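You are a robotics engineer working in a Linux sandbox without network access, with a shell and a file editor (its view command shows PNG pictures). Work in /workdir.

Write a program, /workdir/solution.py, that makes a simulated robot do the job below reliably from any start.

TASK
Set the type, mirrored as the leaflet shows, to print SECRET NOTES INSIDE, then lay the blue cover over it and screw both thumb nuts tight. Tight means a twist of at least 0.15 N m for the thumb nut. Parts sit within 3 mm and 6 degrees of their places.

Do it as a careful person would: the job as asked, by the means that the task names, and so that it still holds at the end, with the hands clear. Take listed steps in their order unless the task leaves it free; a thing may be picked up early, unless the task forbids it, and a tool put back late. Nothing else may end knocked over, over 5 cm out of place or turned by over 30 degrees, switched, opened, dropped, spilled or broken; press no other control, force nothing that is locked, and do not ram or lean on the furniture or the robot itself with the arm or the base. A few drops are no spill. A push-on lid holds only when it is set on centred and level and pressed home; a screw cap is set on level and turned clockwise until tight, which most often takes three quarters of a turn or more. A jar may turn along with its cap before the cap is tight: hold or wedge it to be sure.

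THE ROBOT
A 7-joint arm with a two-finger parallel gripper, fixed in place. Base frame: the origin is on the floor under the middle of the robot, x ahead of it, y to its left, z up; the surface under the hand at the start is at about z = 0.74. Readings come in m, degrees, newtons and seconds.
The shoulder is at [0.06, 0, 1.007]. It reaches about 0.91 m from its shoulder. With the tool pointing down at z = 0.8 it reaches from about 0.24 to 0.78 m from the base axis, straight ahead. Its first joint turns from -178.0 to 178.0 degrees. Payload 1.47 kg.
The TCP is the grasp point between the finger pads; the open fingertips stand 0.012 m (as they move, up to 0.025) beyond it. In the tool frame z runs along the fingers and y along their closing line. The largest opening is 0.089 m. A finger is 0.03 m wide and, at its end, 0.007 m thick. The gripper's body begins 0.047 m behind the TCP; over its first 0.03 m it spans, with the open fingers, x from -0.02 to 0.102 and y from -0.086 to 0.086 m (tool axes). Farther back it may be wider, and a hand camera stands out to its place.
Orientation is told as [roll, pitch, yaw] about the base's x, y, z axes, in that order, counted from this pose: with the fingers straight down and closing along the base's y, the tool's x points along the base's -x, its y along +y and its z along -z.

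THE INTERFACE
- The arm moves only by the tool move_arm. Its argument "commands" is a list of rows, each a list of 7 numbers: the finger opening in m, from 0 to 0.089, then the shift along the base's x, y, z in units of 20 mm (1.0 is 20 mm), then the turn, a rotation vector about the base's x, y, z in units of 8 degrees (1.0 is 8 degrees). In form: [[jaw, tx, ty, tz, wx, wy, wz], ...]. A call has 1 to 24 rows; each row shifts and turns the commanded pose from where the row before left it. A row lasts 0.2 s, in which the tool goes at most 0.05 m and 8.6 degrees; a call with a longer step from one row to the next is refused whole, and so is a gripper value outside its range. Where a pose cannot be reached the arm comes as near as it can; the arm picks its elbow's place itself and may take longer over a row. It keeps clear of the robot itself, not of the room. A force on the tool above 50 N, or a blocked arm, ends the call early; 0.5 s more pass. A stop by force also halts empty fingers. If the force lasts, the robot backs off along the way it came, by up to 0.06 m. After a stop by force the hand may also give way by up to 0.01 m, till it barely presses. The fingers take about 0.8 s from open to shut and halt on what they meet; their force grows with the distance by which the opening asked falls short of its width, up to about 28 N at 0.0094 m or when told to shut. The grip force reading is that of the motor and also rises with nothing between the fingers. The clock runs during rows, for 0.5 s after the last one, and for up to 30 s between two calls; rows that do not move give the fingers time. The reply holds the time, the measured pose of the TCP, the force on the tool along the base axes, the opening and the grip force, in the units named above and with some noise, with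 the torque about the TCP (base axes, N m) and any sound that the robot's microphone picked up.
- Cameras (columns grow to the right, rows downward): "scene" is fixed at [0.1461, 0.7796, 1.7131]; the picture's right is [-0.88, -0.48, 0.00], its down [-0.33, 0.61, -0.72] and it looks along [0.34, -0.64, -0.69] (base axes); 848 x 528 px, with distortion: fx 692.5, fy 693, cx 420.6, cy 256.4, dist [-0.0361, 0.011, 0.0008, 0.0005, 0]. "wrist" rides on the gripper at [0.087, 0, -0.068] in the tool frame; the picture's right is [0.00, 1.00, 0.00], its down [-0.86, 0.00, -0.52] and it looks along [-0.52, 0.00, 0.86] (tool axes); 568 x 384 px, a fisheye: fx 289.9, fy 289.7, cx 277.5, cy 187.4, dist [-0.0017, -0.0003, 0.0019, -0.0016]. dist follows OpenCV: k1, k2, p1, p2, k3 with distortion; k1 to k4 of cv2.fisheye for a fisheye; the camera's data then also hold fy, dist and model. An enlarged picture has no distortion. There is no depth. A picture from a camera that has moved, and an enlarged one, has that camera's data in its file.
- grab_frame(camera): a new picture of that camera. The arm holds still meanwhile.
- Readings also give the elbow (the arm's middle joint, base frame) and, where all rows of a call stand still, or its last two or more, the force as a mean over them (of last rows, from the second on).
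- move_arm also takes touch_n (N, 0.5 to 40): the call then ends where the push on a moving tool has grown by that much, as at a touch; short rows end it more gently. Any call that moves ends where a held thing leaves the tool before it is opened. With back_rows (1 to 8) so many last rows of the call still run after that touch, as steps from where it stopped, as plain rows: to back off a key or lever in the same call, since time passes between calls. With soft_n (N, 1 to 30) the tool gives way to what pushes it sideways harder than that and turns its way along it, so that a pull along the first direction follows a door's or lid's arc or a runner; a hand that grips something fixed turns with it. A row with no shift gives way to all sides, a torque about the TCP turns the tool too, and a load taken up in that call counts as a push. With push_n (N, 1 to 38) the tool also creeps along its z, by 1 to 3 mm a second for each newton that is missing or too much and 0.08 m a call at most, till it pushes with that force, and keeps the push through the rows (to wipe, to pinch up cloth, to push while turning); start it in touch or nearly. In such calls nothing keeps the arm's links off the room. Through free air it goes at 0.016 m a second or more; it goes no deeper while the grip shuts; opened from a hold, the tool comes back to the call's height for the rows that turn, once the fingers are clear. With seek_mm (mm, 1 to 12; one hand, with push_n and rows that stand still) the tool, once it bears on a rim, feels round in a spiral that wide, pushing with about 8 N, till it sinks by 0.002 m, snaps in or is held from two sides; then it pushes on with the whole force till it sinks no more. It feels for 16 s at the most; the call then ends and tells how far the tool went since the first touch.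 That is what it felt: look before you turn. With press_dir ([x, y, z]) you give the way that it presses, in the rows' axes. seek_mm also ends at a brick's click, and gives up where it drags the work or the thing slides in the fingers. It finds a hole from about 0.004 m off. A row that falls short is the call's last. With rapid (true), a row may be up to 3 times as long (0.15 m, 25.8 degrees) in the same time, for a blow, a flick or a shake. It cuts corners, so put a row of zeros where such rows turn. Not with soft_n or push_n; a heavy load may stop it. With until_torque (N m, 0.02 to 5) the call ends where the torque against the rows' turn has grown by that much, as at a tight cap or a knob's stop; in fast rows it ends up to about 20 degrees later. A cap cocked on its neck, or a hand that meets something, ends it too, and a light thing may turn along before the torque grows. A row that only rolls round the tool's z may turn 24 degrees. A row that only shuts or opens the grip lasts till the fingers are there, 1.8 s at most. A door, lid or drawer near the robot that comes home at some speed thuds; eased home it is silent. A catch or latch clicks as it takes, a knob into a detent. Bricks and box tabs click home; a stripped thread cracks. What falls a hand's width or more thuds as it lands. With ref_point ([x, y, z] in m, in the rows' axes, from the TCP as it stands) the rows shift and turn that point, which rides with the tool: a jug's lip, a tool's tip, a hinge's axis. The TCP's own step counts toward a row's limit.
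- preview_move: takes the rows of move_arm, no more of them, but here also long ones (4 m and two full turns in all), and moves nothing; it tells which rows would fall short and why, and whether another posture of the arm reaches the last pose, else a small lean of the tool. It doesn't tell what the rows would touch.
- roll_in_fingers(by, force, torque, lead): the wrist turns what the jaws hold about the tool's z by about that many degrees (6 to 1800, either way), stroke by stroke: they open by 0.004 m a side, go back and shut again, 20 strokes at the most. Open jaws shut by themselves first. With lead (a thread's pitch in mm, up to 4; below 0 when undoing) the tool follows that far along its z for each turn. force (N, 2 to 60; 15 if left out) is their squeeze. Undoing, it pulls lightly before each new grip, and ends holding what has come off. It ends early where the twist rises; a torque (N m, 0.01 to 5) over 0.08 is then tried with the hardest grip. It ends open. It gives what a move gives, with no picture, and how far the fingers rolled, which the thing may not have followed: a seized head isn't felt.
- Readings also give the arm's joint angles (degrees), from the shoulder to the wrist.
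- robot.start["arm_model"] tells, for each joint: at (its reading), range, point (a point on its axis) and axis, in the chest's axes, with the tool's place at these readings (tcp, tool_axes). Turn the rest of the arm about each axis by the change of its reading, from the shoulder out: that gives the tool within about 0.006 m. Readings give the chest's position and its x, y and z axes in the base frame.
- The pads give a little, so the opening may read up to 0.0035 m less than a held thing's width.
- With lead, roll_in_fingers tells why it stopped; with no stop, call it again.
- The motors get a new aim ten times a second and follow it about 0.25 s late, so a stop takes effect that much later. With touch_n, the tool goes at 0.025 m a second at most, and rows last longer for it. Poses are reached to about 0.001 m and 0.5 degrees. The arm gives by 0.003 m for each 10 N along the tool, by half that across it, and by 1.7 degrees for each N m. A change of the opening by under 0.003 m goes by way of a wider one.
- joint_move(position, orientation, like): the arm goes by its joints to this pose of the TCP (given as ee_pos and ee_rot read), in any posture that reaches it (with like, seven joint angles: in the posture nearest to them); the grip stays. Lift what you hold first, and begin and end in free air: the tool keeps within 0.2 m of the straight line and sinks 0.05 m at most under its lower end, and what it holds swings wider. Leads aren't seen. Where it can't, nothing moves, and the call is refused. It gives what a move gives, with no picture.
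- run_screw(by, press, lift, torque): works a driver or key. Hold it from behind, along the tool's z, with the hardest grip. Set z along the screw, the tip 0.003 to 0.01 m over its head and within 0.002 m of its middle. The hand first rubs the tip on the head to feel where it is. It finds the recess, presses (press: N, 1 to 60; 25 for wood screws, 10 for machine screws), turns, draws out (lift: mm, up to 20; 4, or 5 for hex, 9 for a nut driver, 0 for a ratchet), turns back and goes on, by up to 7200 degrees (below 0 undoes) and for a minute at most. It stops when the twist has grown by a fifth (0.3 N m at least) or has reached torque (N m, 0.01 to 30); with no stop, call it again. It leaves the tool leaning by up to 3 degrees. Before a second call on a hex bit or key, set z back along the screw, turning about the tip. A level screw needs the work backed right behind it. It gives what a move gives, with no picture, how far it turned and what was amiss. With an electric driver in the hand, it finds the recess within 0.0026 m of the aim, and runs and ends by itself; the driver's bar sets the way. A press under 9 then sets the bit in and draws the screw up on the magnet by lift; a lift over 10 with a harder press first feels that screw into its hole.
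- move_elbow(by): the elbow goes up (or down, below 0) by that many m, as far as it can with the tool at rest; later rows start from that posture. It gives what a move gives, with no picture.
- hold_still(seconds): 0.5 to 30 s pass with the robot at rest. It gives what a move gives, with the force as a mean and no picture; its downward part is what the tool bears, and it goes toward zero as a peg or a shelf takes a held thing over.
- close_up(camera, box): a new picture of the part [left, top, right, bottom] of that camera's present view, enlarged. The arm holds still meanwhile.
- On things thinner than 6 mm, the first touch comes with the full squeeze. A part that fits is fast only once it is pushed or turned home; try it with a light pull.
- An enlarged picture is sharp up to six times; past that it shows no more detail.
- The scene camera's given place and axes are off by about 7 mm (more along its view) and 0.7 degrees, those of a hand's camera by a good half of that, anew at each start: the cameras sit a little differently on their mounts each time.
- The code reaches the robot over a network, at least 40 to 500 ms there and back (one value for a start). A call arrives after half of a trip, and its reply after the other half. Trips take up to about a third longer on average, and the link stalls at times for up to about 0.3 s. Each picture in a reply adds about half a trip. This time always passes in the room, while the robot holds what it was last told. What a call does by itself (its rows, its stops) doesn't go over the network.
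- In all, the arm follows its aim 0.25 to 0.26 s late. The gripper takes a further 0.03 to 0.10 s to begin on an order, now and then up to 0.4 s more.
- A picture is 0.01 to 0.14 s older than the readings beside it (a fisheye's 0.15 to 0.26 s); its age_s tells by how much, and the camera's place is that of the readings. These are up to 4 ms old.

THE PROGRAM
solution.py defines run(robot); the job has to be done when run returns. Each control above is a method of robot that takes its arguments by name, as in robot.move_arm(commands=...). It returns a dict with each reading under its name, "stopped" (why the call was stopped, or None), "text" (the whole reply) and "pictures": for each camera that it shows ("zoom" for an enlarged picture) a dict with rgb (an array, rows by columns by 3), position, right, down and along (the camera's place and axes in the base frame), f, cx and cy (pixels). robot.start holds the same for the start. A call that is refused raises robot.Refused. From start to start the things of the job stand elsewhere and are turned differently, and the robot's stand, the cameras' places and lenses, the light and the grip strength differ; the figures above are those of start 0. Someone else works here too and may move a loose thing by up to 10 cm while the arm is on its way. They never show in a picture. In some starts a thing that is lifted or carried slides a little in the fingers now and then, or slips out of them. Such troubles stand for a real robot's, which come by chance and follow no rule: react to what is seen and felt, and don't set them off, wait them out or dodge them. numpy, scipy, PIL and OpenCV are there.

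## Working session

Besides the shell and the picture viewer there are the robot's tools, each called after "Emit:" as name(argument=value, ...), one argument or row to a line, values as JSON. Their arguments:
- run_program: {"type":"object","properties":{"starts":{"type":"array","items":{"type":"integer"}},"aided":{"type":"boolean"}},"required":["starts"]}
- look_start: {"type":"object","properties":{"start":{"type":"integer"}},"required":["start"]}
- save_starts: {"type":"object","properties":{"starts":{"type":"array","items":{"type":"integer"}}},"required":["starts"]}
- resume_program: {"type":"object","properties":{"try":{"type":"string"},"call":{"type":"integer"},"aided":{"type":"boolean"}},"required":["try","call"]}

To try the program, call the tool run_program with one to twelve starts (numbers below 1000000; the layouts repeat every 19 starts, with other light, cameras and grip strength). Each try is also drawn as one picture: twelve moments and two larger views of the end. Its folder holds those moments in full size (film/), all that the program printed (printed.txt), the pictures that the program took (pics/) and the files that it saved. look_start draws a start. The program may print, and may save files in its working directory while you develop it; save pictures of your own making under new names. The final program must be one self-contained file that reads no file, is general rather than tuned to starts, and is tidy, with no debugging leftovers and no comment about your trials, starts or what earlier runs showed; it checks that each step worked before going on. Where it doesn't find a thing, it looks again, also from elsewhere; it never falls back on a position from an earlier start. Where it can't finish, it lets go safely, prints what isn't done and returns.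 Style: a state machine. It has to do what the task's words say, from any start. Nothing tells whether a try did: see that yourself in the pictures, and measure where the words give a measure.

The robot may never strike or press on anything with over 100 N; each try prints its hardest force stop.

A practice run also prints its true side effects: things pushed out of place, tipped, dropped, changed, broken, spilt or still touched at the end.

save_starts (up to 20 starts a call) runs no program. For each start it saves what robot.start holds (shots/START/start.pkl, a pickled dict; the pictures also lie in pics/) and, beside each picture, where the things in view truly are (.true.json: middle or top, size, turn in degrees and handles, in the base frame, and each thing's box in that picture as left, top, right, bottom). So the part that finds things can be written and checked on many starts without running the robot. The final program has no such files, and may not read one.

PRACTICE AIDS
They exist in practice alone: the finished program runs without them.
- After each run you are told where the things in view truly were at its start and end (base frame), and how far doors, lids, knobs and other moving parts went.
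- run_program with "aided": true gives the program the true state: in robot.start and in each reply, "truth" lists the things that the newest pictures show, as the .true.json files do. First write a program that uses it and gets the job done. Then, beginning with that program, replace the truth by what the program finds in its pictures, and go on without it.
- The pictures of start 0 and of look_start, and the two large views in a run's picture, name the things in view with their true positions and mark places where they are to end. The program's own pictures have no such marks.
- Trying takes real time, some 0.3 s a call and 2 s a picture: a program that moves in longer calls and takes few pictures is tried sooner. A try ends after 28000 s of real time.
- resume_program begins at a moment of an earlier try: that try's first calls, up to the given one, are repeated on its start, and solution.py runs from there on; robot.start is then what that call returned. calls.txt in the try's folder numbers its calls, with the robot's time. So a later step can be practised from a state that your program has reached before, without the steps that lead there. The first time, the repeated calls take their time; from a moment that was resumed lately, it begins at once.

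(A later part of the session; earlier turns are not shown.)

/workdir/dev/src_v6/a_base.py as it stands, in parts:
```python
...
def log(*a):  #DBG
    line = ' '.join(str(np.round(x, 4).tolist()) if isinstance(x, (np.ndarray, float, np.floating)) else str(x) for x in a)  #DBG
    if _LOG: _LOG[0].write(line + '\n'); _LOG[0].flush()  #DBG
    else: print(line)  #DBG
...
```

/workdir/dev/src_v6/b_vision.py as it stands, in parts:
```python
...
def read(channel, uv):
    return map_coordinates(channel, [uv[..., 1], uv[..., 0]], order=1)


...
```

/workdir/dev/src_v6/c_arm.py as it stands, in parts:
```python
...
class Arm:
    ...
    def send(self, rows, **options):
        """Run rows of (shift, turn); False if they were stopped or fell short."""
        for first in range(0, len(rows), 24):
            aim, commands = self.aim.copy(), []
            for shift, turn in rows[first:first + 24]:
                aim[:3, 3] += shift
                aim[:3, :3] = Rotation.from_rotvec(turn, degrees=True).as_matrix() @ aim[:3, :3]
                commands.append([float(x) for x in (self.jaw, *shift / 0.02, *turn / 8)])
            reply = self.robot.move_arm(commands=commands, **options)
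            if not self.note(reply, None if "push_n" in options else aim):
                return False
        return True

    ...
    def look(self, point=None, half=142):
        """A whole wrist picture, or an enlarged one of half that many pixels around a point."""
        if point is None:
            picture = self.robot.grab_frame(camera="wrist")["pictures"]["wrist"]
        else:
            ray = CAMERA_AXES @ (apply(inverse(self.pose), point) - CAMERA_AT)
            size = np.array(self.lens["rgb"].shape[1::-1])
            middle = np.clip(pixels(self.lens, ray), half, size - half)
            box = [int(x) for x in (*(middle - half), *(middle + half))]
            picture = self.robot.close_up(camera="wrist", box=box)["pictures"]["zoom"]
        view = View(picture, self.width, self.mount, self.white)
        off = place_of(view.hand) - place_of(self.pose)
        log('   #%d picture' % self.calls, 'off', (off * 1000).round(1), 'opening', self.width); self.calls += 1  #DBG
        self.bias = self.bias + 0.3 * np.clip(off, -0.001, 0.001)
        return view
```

View /workdir/runs/041_start61/film.png

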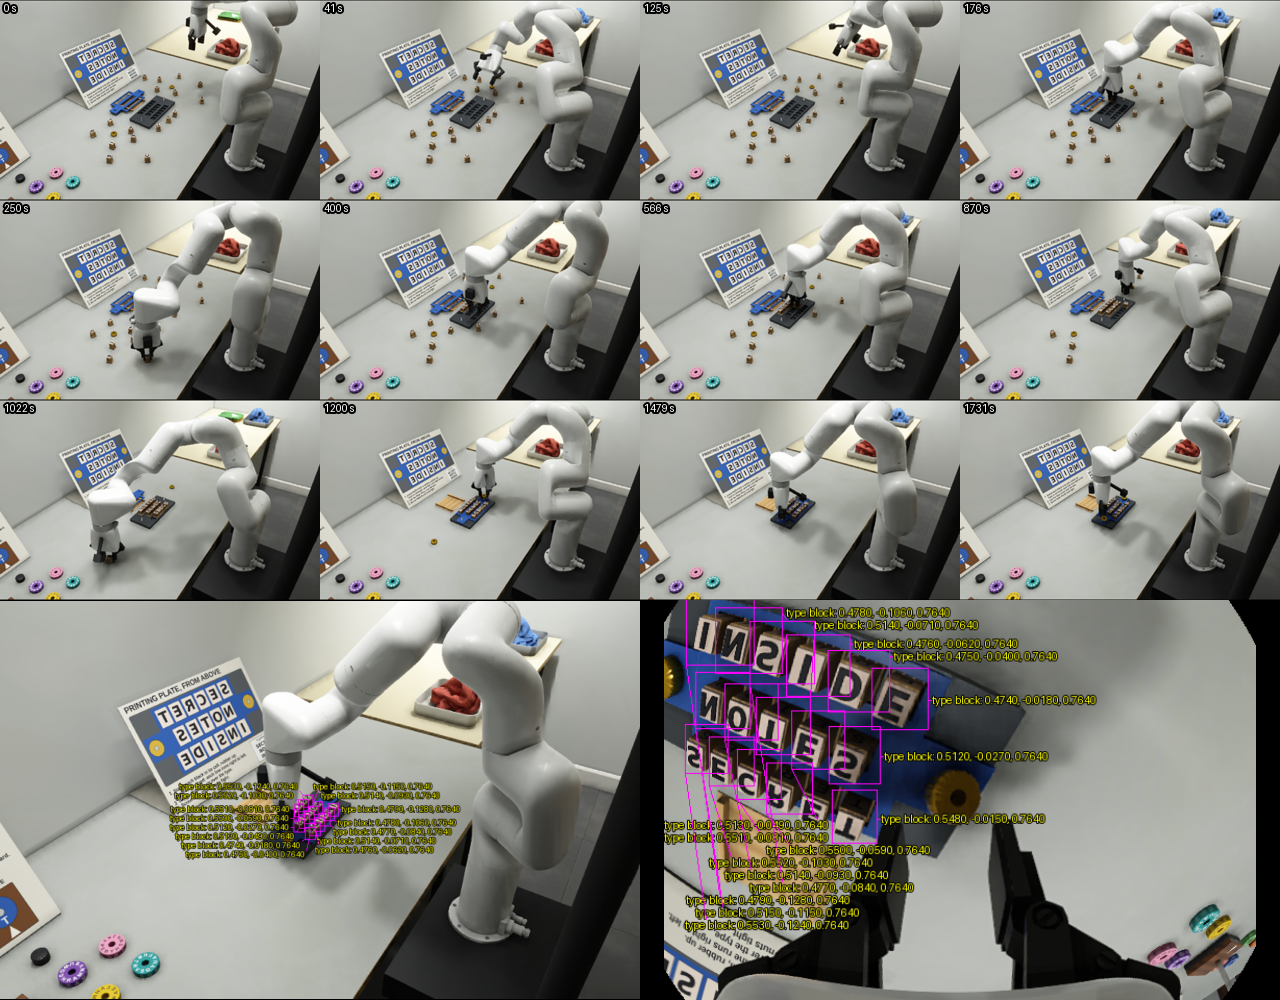

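```bash
cd /workdir; tail -n 175 runs/041_start61/calls.txt | cut -c1-140 | awk '{$2="";$3="";print}' | sed 's/move_arm/m/; s/stopped in row/r/; s/the force on the tool changed by as much as was asked.*/touch/; s/close_up/PIC/' | tr '\n' ';' | cut -c1-5000; echo; ls runs/041_start61/pics/*.png | tail -40 | xargs -n1 basename | tr '\n' ' '
```

```text
641   PIC;642   m;643   m;644   m;645   PIC;646   m;647   m;648   m;649   m;650   m;651   m;652   m;653   m;654   m;655   PIC;656   m;657   m;658   m;659   roll_in_fingers;660   PIC;661   m;662   m;663   PIC;664   m;665   m;666   m;667   m;668   m;669   m;670   m;671   PIC;672   m;673   m;674   m;675   m;676   m;677   m;678   m;679   m;680   m;681   m;682   m;683   m;684   m;685   m;686   m;687   m;688   m;689   m;690   m;691   m;692   m;693   PIC;694   m;695   m;696   m;697   m;698   m;699   m;700   m;701   m;702   m;703   m;704   m;705   m;706   m;707   m;708   m;709   m;710   PIC;711   m;712   m;713   m;714   m;715   m;716   m;717   m;718   m;719   m;720   m;721   m;722   m;723   m;724   m;725   m;726   m;727   m;728   m;729   m;730   m;731   m;732   m;733   m;734   joint_move;735   m;736   m;737   PIC;738   joint_move;739   m;740   m;741   PIC;742   joint_move;743   m;744   m;745   PIC;746   m;747   m;748   m;749   m;750   m;751   m;752   m;753   PIC;754   m;755   m;756   m;757   m;758   m;759   m;760   m;761   m;762   m;763   m;764   m;765   m;766   m;767   m;768   m;769   m;770   m;771   m;772   m;773   PIC;774   m;775   m;776   m;777   m;778   m;779   m;780   m;781   m;782   m;783   m;784   m;785   m;786   m;787   m;788   m;789   m;790   m;791   PIC;792   m;793   m;794   m;795   m;796   m;797   m;798   m;799   m;800   m;801   m;802   m;803   m;804   m;805   m;806   m;807   m;808   m;809   m;810   m;811   m;812   m;813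   m;814   m;815   m;

517_zoom.png 523_zoom.png 525_zoom.png 533_zoom.png 539_zoom.png 541_zoom.png 543_zoom.png 550_zoom.png 552_zoom.png 564_zoom.png 566_zoom.png 578_zoom.png 582_zoom.png 587_zoom.png 596_zoom.png 601_zoom.png 605_zoom.png 612_zoom.png 629_zoom.png 637_zoom.png 646_zoom.png 657_zoom.png 665_zoom.png 675_zoom.png 684_zoom.png 691_zoom.png 697_zoom.png 701_zoom.png 711_zoom.png 716_zoom.png 719_zoom.png 728_zoom.png 750_zoom.png 768_zoom.png 795_zoom.png 799_zoom.png 804_zoom.png 812_zoom.png 832_zoom.png 851_zoom.png 
```

```bash
cd /workdir && python3 - <<'EOF'
import glob,cv2,numpy as np
def sheet(run,n,out):
    fs=sorted(glob.glob(f'/workdir/runs/{run}/pics/*.png'),key=lambda f:int(f.split('/')[-1].split('_')[0]))[-n:]
    ims=[]
    for f in fs:
        im=cv2.resize(cv2.imread(f),(380,380)); cv2.putText(im,f.split('/')[-1][:4],(5,20),0,0.7,(0,255,255),2); ims.append(im)
    cv2.imwrite(out,np.vstack([np.hstack(ims[k:k+4]) for k in range(0,n,4)]))
sheet('041_start61',12,'dev/m1.png'); sheet('041_start65',12,'dev/m2.png')
EOF
```

```text
(no output)
```

View /workdir/dev/m1.png

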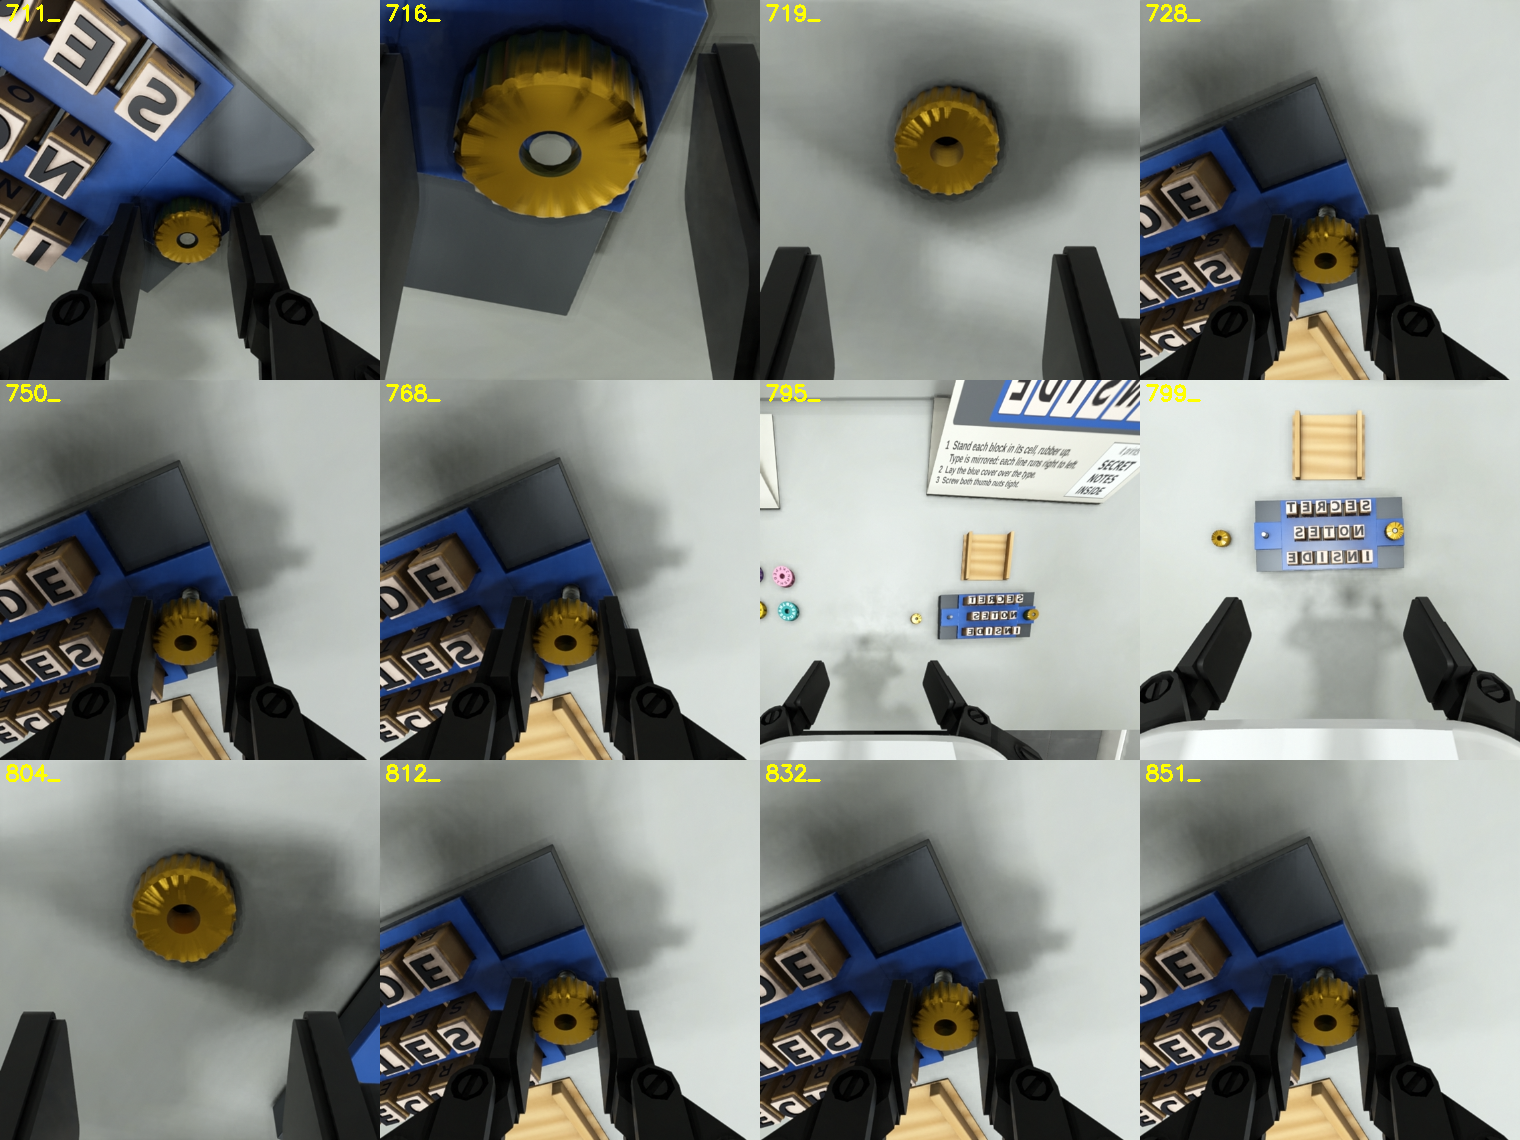

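View /workdir/dev/m2.png

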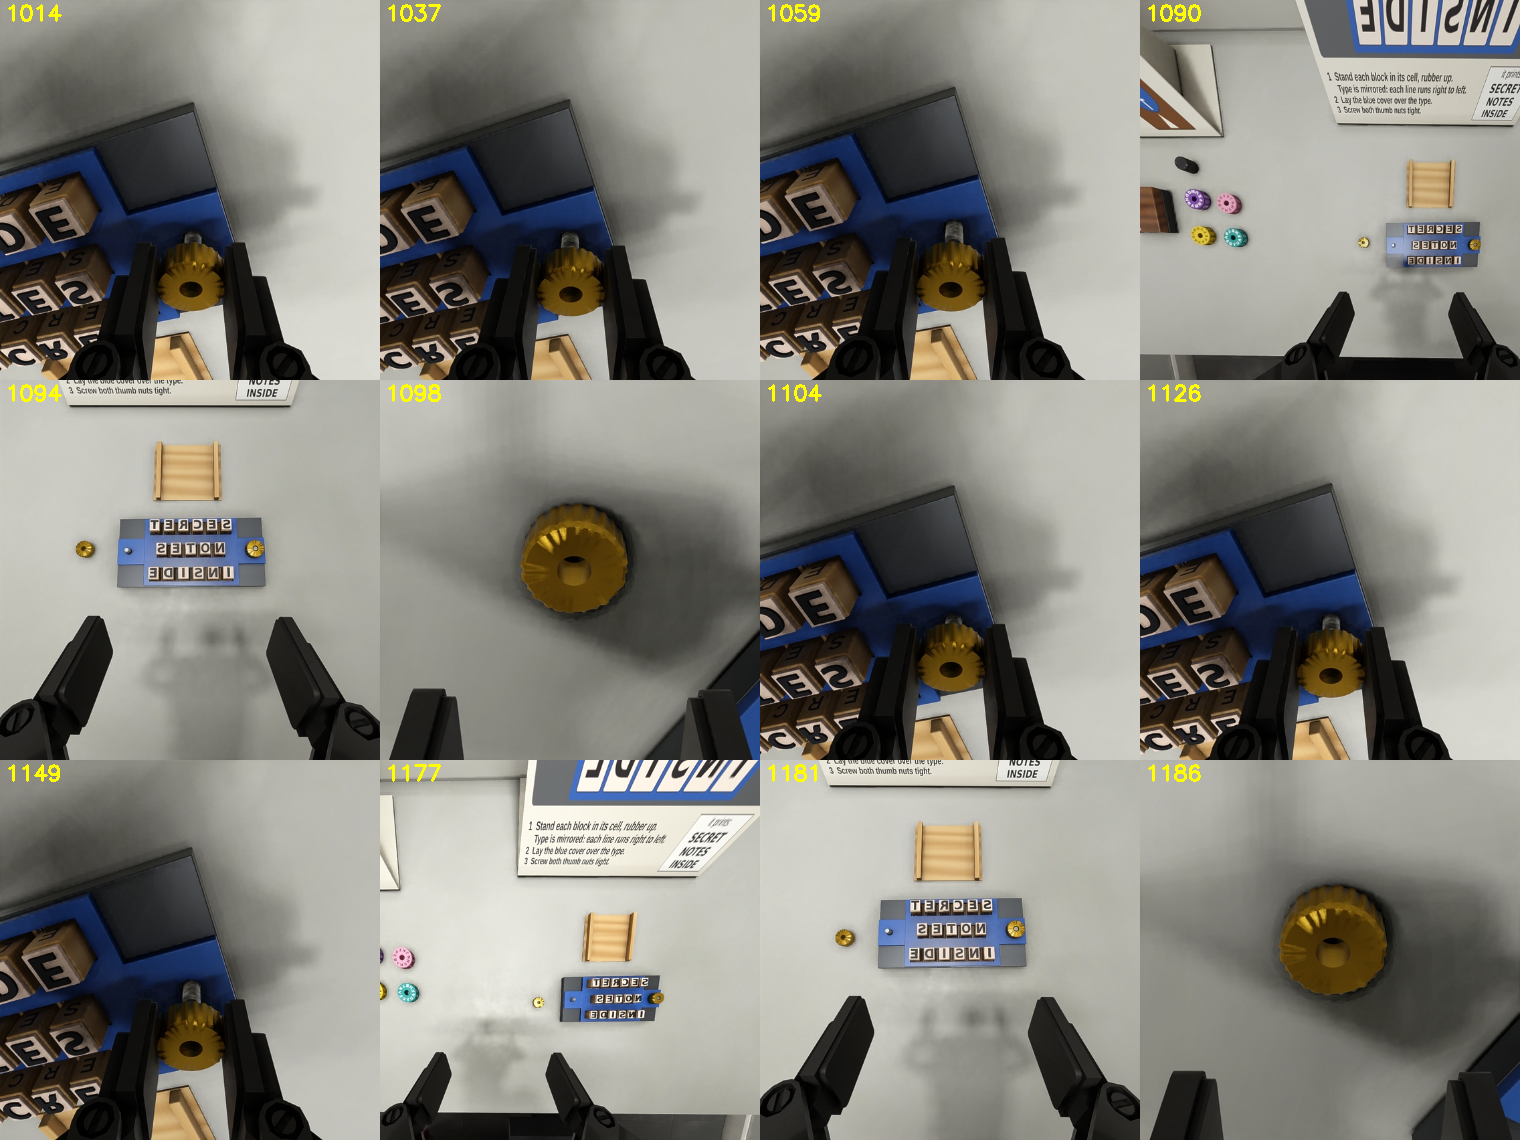

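```bash
cd /workdir && for r in runs/036_* runs/037_*; do python3 - $r <<'EOF'
import sys,re
L=open(sys.argv[1]+'/log.txt').read().split('\n')
cur=None; out=[]; n=0
for l in L:
    if l.startswith('STATE start_nut'): cur={'pull':[]}; out.append(cur); cur['n']=n
    elif l.startswith('tight True'): n+=1
    elif l.startswith('STATE turn_nut'): cur=None
    elif cur is not None:
        if l.startswith('held nut'): cur['held']=cur.get('held','')+re.sub(r'(\.\d)\d+',r'\1',l[9:].split('] [')[0])+']'
        if l.startswith('type'): cur['type']=re.sub(r'(\.\d)\d+',r'\1',l.split('] [')[0])+']'
        if l.startswith('aim error'): cur['aim']=re.sub(r'(\.\d)\d+',r'\1',l[10:])
        if l.startswith('nut touches'): cur['touch']=re.sub(r'(\.\d)\d+',r'\1',l[12:])
        if l.startswith('nut sunk'): cur['sunk']=l[9:]
        if l.startswith('pull'): cur['pull'].append(l.split()[1]); cur['z']=cur.get('z') or l.split()[3]
for c in out: print(sys.argv[1][-2:],c['n'],c.get('held'),c.get('type'),'aim',c.get('aim'),'touch',c.get('touch'),'sunk',c.get('sunk'),c.get('z'),' '.join(c['pull']))
EOF
done
```

```text
38 0 None None aim None touch None sunk None None 
38 0 None None aim None touch None sunk None None 
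38 0 [0.1, 0.0, -0.0] type 4 [0.0, -1.0, 0.0] aim [-0.2, -0.2, 0.0] touch [0.1, 0.4, -6.9] sunk 0.0281 0.0269 0.94 2.78
38 1 [0.1, -0.0, 0.0] type 3 [-0.9, -0.9, -0.1] aim [0.2, -0.0, -0.5] touch [-0.5, -0.0, -6.4] sunk 0.0285 0.0269 4.02
39 0 [-0.1, 0.0, 0.0] type 4 [0.4, -0.1, 0.0] aim [0.3, 0.3, 0.5] touch [-0.7, 0.5, -6.4] sunk 0.0285 0.0275 3.73
39 1 [-0.4, -0.0, 0.0] None aim [0.1, 0.2, -0.3] touch [0.4, -0.0, -2.7] sunk 0.0319 0.0321 -0.02 0.61 0.49 0.59 0.33 0.51 0.67 0.32
39 1 [0.8, 0.0, 0.0] None aim [0.1, 0.0, -0.5] touch [-0.6, 0.1, -7.4] sunk 0.0276 0.0263 4.14
40 0 [-0.1, 0.0, 0.0] type 5 [0.3, -0.8, -0.0] aim [0.1, -0.8, -0.0] touch [-0.8, 0.5, -6.6] sunk 0.0284 0.0271 4.57
40 1 [-0.6, 0.0, -0.0] None aim [-0.1, -0.1, 0.0] touch [-1.0, -0.2, -6.3] sunk 0.0286 0.0275 4.82
41 0 [-0.1, -0.0, 0.0] type 5 [0.1, -0.7, -0.0] aim [0.2, -0.0, -0.3] touch [-0.2, 0.3, -6.5] sunk 0.0285 0.0274 5.54
41 1 None None aim None touch None sunk None None 
41 1 [-0.1, -0.0, 0.0] type 4 [-0.8, -0.6, -0.0] aim [-0.2, 0.0, 0.3] touch [-0.3, -0.2, -6.6] sunk 0.0283 0.0273 4.72
42 0 [-0.3, 0.0, -0.0] type 5 [-0.1, -0.6, -0.0] aim [-0.6, 0.1, -0.5] touch [-1.2, 0.1, -6.3] sunk 0.0286 0.0271 4.18
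42 1 [-0.3, 0.0, 0.0] type 3 [-0.8, -0.8, -0.0] aim [-0.4, -0.0, 0.0] touch [-1.1, -0.2, -6.1] sunk 0.0288 0.0275 3.8
43 0 None None aim None touch None sunk None None 
43 0 [-0.1, 0.0, 0.0] type 4 [0.7, -0.5, 0.0] aim [-0.0, -0.2, 0.3] touch [-0.0, 0.4, -6.7] sunk 0.0281 0.0268 5.48
43 1 [-0.3, -0.0, 0.0] type 3 [-0.4, -1.1, -0.1] aim [-0.1, 0.5, 0.5] touch [-0.3, -0.0, -6.4] sunk 0.0286 0.0269 2.6
44 0 [-0.3, 0.0, -0.0] type 4 [0.4, -0.3, -0.0] aim [-0.0, -0.2, -0.3] touch [0.4, -0.4, -3.2] sunk 0.0314 0.0274 3.69
44 1 [0.5, 0.0, 0.0] None aim [-0.2, -0.3, 0.2] touch [0.3, -0.3, -3.3] sunk 0.0314 0.0276 3.28
45 0 [-2.0, -0.0, -0.0][0.0, 0.0, -1.6] type 3 [0.3, -0.1, -0.0] aim [0.4, -0.1, -0.2] touch [-0.5, 0.3, -7.0] sunk 0.0279 0.0261 4.87
45 1 None None aim None touch None sunk None None 
45 1 [-0.0, -0.0, -0.0] None aim [0.1, 0.1, 0.1] touch [0.1, -0.0, -3.4] sunk 0.0283 0.027 4.72
46 0 [-0.5, -0.0, 0.0] type 6 [0.3, 0.3, -0.0] aim [0.0, 0.0, -0.4] touch [-0.8, 1.2, -6.5] sunk 0.0284 0.027 4.49
46 1 [0.2, -0.0, 0.0] None aim [-0.2, 0.0, -0.5] touch [0.6, -0.4, -3.1] sunk 0.0314 0.0321 0.43 0.57 0.57 0.52 0.49 0.49 0.28 0.46
46 1 [0.3, 0.0, 0.0] None aim [-0.1, 0.1, 0.1] touch [-0.6, 1.1, -7.5] sunk 0.0274 0.0261 4.1
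47 0 [-0.3, -0.0, -0.0] type 5 [0.1, -0.4, 0.0] aim [0.0, -0.0, 0.3] touch [-0.1, 0.5, -6.5] sunk 0.0284 0.0272 4.54
47 1 [-0.1, -0.0, 0.0] type 3 [-0.0, -1.3, -0.0] aim [-0.0, 0.0, 0.4] touch [-0.5, -0.0, -3.7] sunk 0.0281 0.0269 5.04
48 0 [-0.3, -0.0, 0.0] type 4 [0.3, -0.3, -0.0] aim [0.0, 0.2, 0.1] touch [-0.5, 0.9, -6.2] sunk 0.0287 0.0273 4.64
48 1 [-0.2, 0.0, -0.0] type 3 [-0.6, -0.9, -0.0] aim [-0.8, -0.2, 0.6] touch [-0.3, -0.2, -6.5] sunk 0.0285 0.0269 4.46
49 0 [0.0, -0.0, 0.0] type 4 [0.4, 0.0, -0.0] aim [0.1, 0.1, -0.0] touch [1.0, -0.2, -3.1] sunk 0.0283 0.0271 2.53
49 1 [-0.0, -0.0, -0.0] type 5 [-0.3, -0.9, -0.0] aim [-0.4, 0.5, 0.0] touch [-1.1, -0.3, -6.3] sunk 0.0285 0.0273 2.52
45 0 [-0.5, 0.0, -0.0] type 4 [0.0, -0.3, 0.0] aim [-0.0, -0.4, 0.6] touch [0.1, -0.4, -3.5] sunk 0.0285 0.0268 5.0
45 1 [0.0, 0.0, -0.0] None aim [-0.1, 0.1, 0.4] touch [0.4, 0.3, -2.9] sunk 0.032 0.0287 5.83
50 0 [0.2, 0.0, -0.0] type 4 [0.3, -0.5, -0.0] aim [0.2, 0.1, -0.4] touch [0.5, 0.6, -7.4] sunk 0.0275 0.0263 3.87
50 1 [-0.9, 0.0, 0.0] type 3 [-0.4, -0.9, -0.1] aim [-0.1, -0.2, -0.5] touch [-1.3, -0.2, -6.2] sunk 0.0287 0.0271 2.01 6.13
51 0 [-0.2, 0.0, 0.0] type 4 [0.7, -0.8, 0.0] aim [-0.6, -0.1, 0.3] touch [-0.7, 0.1, -6.5] sunk 0.0283 0.0268 2.68
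52 0 [-0.1, 0.0, -0.0] type 4 [0.2, -0.5, 0.0] aim [-0.0, 0.3, 0.5] touch [-0.3, 0.4, -6.7] sunk 0.0283 0.0272 3.68
52 1 [0.1, -0.0, 0.0] type 3 [-0.6, -1.0, 0.0] aim [0.4, -0.0, -0.2] touch [0.0, -0.4, -2.7] sunk 0.0288 0.0277 5.0
53 0 [-0.5, 0.0, 0.0] type 3 [0.2, -1.0, -0.0] aim [0.9, 0.0, -0.0] touch [-0.2, -0.0, -6.4] sunk 0.0286 0.0272 4.35
53 1 [-0.4, 0.0, -0.0] type 4 [-0.7, -0.4, -0.1] aim [0.2, 0.0, -0.0] touch [0.3, -1.1, -6.7] sunk 0.0282 0.0272 1.72 3.57
54 0 [-0.3, 0.0, -0.0] type 4 [0.3, -1.1, -0.0] aim [-0.0, -0.1, -0.0] touch [-0.1, 0.5, -6.4] sunk 0.0286 0.0273 2.22 5.5
54 1 [0.0, -0.0, 0.0] None aim [0.2, -0.0, 0.5] touch [0.6, -0.0, -2.7] sunk 0.0322 0.0339 0.31 0.54 0.65 0.37 0.5 0.76 0.46 0.24
54 1 [0.9, -0.0, 0.0] None aim [-0.1, 0.1, -0.3] touch [-0.8, 1.3, -7.3] sunk 0.0277 0.0273 5.58
55 0 [-0.4, 0.0, 0.0] type 4 [0.0, -0.4, 0.0] aim [0.1, -0.2, 0.3] touch [-0.8, 0.3, -6.0] sunk 0.0289 0.0277 4.75
55 1 [-4.4, 0.0, 0.0][-0.0, 0.0, -3.6] None aim [-0.6, -0.0, -0.6] touch [-0.4, 0.2, -6.5] sunk 0.0285 0.0274 2.35 5.7
56 0 [-0.3, 0.0, -0.0] type 4 [0.2, -1.6, -0.0] aim [-0.6, 0.2, 0.4] touch [-0.2, 0.1, -6.7] sunk 0.0282 0.0265 4.66
56 1 [-0.1, 0.0, -0.0] type 3 [-0.5, 0.4, -0.4] aim [0.1, -0.1, 0.4] touch [-0.9, -0.6, -6.3] sunk 0.0285 0.0271 2.09 6.38
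```

```bash
cd /workdir && cat src/f_rest.py
```

```text
    # -- states: the cover

    def fit_held_cover(self):
        """Look at the cover in the fingers; gives the picture, or None if it isn't seen."""
        view = self.arm.look(apply(self.arm.pose @ self.hold, (0.04, 0, 0)), 170)
        fits = [fit_edges(view, view.blue, view.hand @ frame(pitch=droop) @ self.hold, cover_edges,
                          FREE, (0.004, 0.002, 0.001), 0.01) for droop in (0, -4, 4, -8)]
        pose, share, _ = max(fits, key=lambda fit: fit[1])
        hold = inverse(view.hand) @ pose
        log("held cover", place_of(hold) * 1000, yaw_of(hold), pitch_of(hold), lean_of(hold), "share", share, "at", place_of(pose) * 1000, yaw_of(pose), pitch_of(pose))  #DBG
        if share < 0.5:
            return None
        self.hold = hold
        return view

    def track_type(self, view):
        """Bring the plate's pose up to date by the letters; False if too few are in place."""
        world, pairs = self.world, []
        for index, stood in world.type.items():
            if view.sees(apply(world.plate @ stood, FACE[::7])).all():
                pose, likeness = fit_letter(view, CELLS[index][0], world.plate @ stood)
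                if likeness > 0.85:
                    pairs.append((place_of(stood), place_of(pose)))
        if len(pairs) < 3:
            return False
        stood, seen = np.transpose(pairs, (1, 0, 2))
        fit = least_squares(
            lambda x: 1000 * (apply(nudged(world.plate, x, LEVEL), stood) - seen)[:, :2].ravel(),
            np.zeros(3), loss="cauchy", f_scale=0.3)
        log("type", len(pairs), fit.x, fit.fun.round(2))  #DBG
        world.plate = nudged(world.plate, fit.x, LEVEL)
        return True

    def cover_hand(self, height):
        """The hand pose that holds the cover so high over its seat."""
        hands = [self.world.plate @ frame((0, 0, COVER_SEAT + height), yaw) @ inverse(self.hold)
                 for yaw in (0, 180)]
        return min(hands, key=lambda hand: abs(twist_of(hand) - twist_of(self.arm.pose)))

    def carry_cover(self):
        """Bring the cover over the plate, high enough that it may droop."""
        if self.bring(self.cover_hand(0.045)) and self.fit_held_cover():
            return self.lay_cover
        return self.put_back

    def lay_cover(self):
        """Lower the cover over the type and the studs, until it or the fingertips bear."""
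        arm = self.arm
        if self.attempt("lay the cover", 24) % 6 == 5:
            return self.put_back
        there = arm.feel(self.cover_hand(0.029), 3.0, rest=2) and self.holding()
        view = there and self.fit_held_cover()
        if not view or not self.track_type(view):
            return self.put_back
        ready = self.cover_hand(0.025)
        if arm.feel(ready, 3.0):
            arm.settle(ready, 0.0003, 5, 0.15)
            log("aim error", step_from(ready, arm.pose)[0] * 1000, step_from(ready, arm.pose)[1])  #DBG
            arm.lower(0.027, 3.0, 0.002)
        log("cover lowered", step_from(self.cover_hand(0), arm.pose)[0] * 1000, step_from(ready, arm.pose)[1])  #DBG
        if not self.holding():
            return self.dropped
        if arm.pose[2, 3] > self.cover_hand(0.011)[2, 3]:
            arm.feel(raised(arm.aim, ready[2, 3] + 0.004 - arm.aim[2, 3]), 10.0)
            return self.lay_cover
        arm.grip(self.grasp.opening)
        self.hold = None
        self.rise()
        return self.check_cover

    def return_cover(self):
        """Put the cover back on its rest; the type is then read anew."""
        arm, world = self.arm, self.world
        self.attempt("put the cover back", 4)
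        hands = [world.rest @ frame(yaw=yaw) @ inverse(self.hold) for yaw in (0, 180)]
        hand = min(hands, key=lambda hand: (not reachable(hand),
                                            abs(twist_of(hand) - twist_of(arm.pose))))
        if not self.set_down(hand):
            return self.put_back
        self.target, world.type = Thing("cover", hand @ self.hold), {}
        arm.grip(self.grasp.opening)
        self.hold = None
        self.rise()
        return self.look_around

    def check_cover(self):
        """See whether the cover lies flat on the plate; if not, it is a loose thing again."""
        world = self.world
        self.arm.jaw = OPEN
        x, y, _ = place_of(world.plate)
        view = self.look_down(x, y, 0.26, 25, 190)
        cover = self.spot_cover(view, (x, y), 0.25, (COVER_SEAT, 0.0, 0.028, 0.04))
        if not cover:
            return self.look_around
        self.track_plate(view)
        off = inverse(raised(world.plate, COVER_SEAT)) @ cover.pose
        log("cover on", place_of(off) * 1000, yaw_of(off), lean_of(off), cover.score)  #DBG
        if np.linalg.norm(place_of(off)) < 0.004 and lean_of(off) < 2:
            world.forget(cover)
            world.covered = True
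            self.read_type(view)
        return self.choose

    # -- states: the nuts

    def next_stud(self):
        return self.world.stud(1 if 1 not in self.world.tight else -1)

    def nut_hand(self, height, twist=335):
        """The hand pose, ready to turn clockwise, with the TCP so high over the stud's foot."""
        place = place_of(self.next_stud()) + height * UP
        return frame(place, azimuth(place) + twist)

    def start_nut(self):
        """Set the held nut on its stud."""
        arm = self.arm
        if self.attempt("set a nut on its stud", 16) % 4 == 3:
            return self.put_back
        if not self.bring(self.nut_hand(STUD_TOP + 0.008) @ inverse(self.hold)):
            return self.put_back
        view = arm.look(apply(arm.pose @ self.hold, (-0.03, 0, 0)), 150)
        for freedom in (0, 2):
            pose, share, _ = fit_edges(view, view.tint / 200, view.hand @ self.hold, nut_edges,
                                       (freedom,), (0.005, 0.002, 0.0015), 0.01, 0.0006)
            hold = inverse(view.hand) @ pose
            log("held nut", (place_of(hold) - place_of(self.hold)) * 1000, place_of(self.hold) * 1000, share)  #DBG
            likely = apart(hold, self.hold) < 0.0013 or self.tries["missed the stud"] % 2
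            if share > 0.4 and likely:
                self.hold = hold
                break
        view.hide(nut_corners(pose))
        if not (self.track_type(view) or self.track_plate(view)):
            return self.put_back
        ready = self.nut_hand(STUD_TOP + 0.003) @ inverse(self.hold)
        if arm.feel(ready, 3.0):
            arm.settle(ready)
            log("aim error", step_from(ready, arm.pose)[0] * 1000)  #DBG
            arm.lower(0.009, 5.0, 0.001)
        log("nut touches", step_from(ready, arm.pose)[0] * 1000)  #DBG
        return self.thread_nut if self.holding() else self.dropped

    def regain_nut(self):
        """Take hold of a nut that was left on its stud, whether or not the thread has it."""
        arm = self.arm
        self.attempt("take the nut on its stud", 4)
        height = self.target.pose[2, 3] - self.world.table
        self.width, self.hold = 2 * NUT_RADIUS, frame(-fingertip(2 * NUT_RADIUS) * UP)
        across = min(twist_of(self.next_stud()) % 180 + 180, 335)
        self.grasp = Grasp(self.nut_hand(height - self.hold[2, 3], across), 0.045, self.width, True)
        arm.jaw = self.grasp.opening
        if self.travel(raised(self.grasp.hand, 0.03)) and arm.feel(self.grasp.hand, 3.0):
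            arm.settle(self.grasp.hand, 0.0004, 3)
        arm.grip(0.0)
        if not self.holding():
            return self.dropped
        return self.thread_nut if height > NUT_SEAT + 0.005 else self.turn_nut

    def thread_nut(self):
        """Turn the nut under a light push, and try by a light pull whether the thread took it."""
        arm = self.arm
        arm.send([STILL] * 4, push_n=8.0)
        nut = level(arm.pose @ self.hold, 0)
        log("nut sunk", (arm.pose @ self.hold)[2, 3] - self.world.table)  #DBG
        turns = np.linspace(0, 25 - twist_of(arm.aim), 41)[1:]
        arm.follow([nut @ frame(yaw=turn) @ inverse(nut) @ arm.aim for turn in turns], push_n=6.0)
        low = arm.pose[2, 3]
        for by in [0.0045] + [0.0015] * 7:
            arm.send([upward(by)] + [STILL] * 3)
            log("pull", -arm.reply["mean force"][2], arm.pose[2, 3] - low, (arm.pose @ self.hold)[2, 3] - self.world.table)  #DBG
            if not self.holding():
                return self.dropped
            if arm.reply["mean force"][2] < -2.5:
                arm.send([upward(-0.002)])
                self.hold = None
                return self.turn_nut
        self.tries["missed the stud"] += 1
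        sunk = self.world.table + STUD_TOP - (level(arm.pose, low) @ self.hold)[2, 3]
        if abs(sunk) < 0.006:
            self.hold = raised(self.hold, sunk - 0.001)
        arm.send([upward(0.006), STILL])
        arm.aim = arm.pose
        return self.start_nut

    def straddle(self, twist):
        """Let go of the nut, turn back and centre the open fingers on it."""
        arm = self.arm
        arm.grip(NUT_OPENING)
        arm.aim = arm.pose
        arm.roll(twist - twist_of(arm.aim))
        arm.feel(self.nut_hand(NUT_GRIP, twist), 4.0, rest=2)
        view = arm.look(apply(arm.pose, (-0.03, 0, -0.02)), 150)
        for height in (NUT_SEAT, STUD_TOP - 0.004):
            view.hide(nut_corners(raised(self.next_stud(), height)))
        if not self.track_type(view):
            self.track_plate(view)
        arm.settle(self.nut_hand(NUT_GRIP, twist), 0.0004, 3)

    def turn_nut(self):
        """Give the nut one stroke of the wrist."""
        arm = self.arm
        self.attempt("screw a nut down", 12 + len(TORQUES))
        self.straddle(335)
        arm.grip(0.0)
        if not self.holding():
            return self.dropped
        arm.send([upward(-0.002)])
        free = arm.roll(25 - twist_of(arm.aim), until_torque=0.12)
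        log("stroke", free, twist_of(arm.pose), arm.pose[2, 3] - self.world.table)  #DBG
        return self.turn_nut if free else self.tighten_nut

    def tighten_nut(self):
        """Tighten the nut by torque, and see that it has come all the way down. The first stroke
        asks for all that the fingers can give; where they slip, the next takes the flutes at
        another angle and asks for less, but never for less than the task does."""
        arm = self.arm
        turn = self.attempt("tighten a nut", len(TORQUES))
        self.straddle(250 - 10 * (turn % 3))
        tight = arm.twist(TORQUES[turn])
        seat = raised(self.next_stud(), NUT_SEAT)
        depth = stud_depth(arm.look(place_of(seat) + NUT_HEIGHT * UP, 60), seat)
        log("tight", tight, depth, arm.reply.get("fingers rolled"))  #DBG
        if not tight or depth is None or depth > 0.002:
            return self.turn_nut
        self.world.tight.append(-1 if 1 in self.world.tight else 1)
        self.rise()
        return self.choose

    # -- states: the end

    def finish(self):
        """Take the hand away."""
        self.arm.jaw = OPEN
        x, y, _ = place_of(self.world.plate)
        self.track_plate(self.look_down(x, y, 0.24, 25, 165))
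        print("The type is set, the cover lies on it and both thumb nuts are tight.")

    def give_up(self, reason):
        """Put down what is held, take the hand away and tell what is left undone."""
        arm, world = self.arm, self.world
        with suppress(Stuck, arm.robot.Refused):
            if self.hold is not None and self.holding():
                self.tries.clear()
                self.rise()
                (self.return_cover if self.target.kind == "cover" else self.park)()
        with suppress(arm.robot.Refused):
            if self.hold is not None and self.holding():
                arm.lower(arm.pose[2, 3] - world.table, 3.0, 0.005)
            arm.grip(min(OPEN, arm.width + 0.008))
            self.rise()
        blocks, nuts = len(CELLS) - len(world.set_cells), 2 - len(world.tight)
        steps = {f"setting {blocks} of the blocks": blocks, "laying the cover": not world.covered,
                 f"tightening {nuts} of the thumb nuts": nuts}
        undone = ", ".join(step for step, left in steps.items() if left)
        print(f"Stopped: {reason}. Not done: {undone or 'the last look at the work'}.")


def run(robot):
    _LOG.append(open('log.txt', 'w'))  #DBG
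    Job(robot).run()
```

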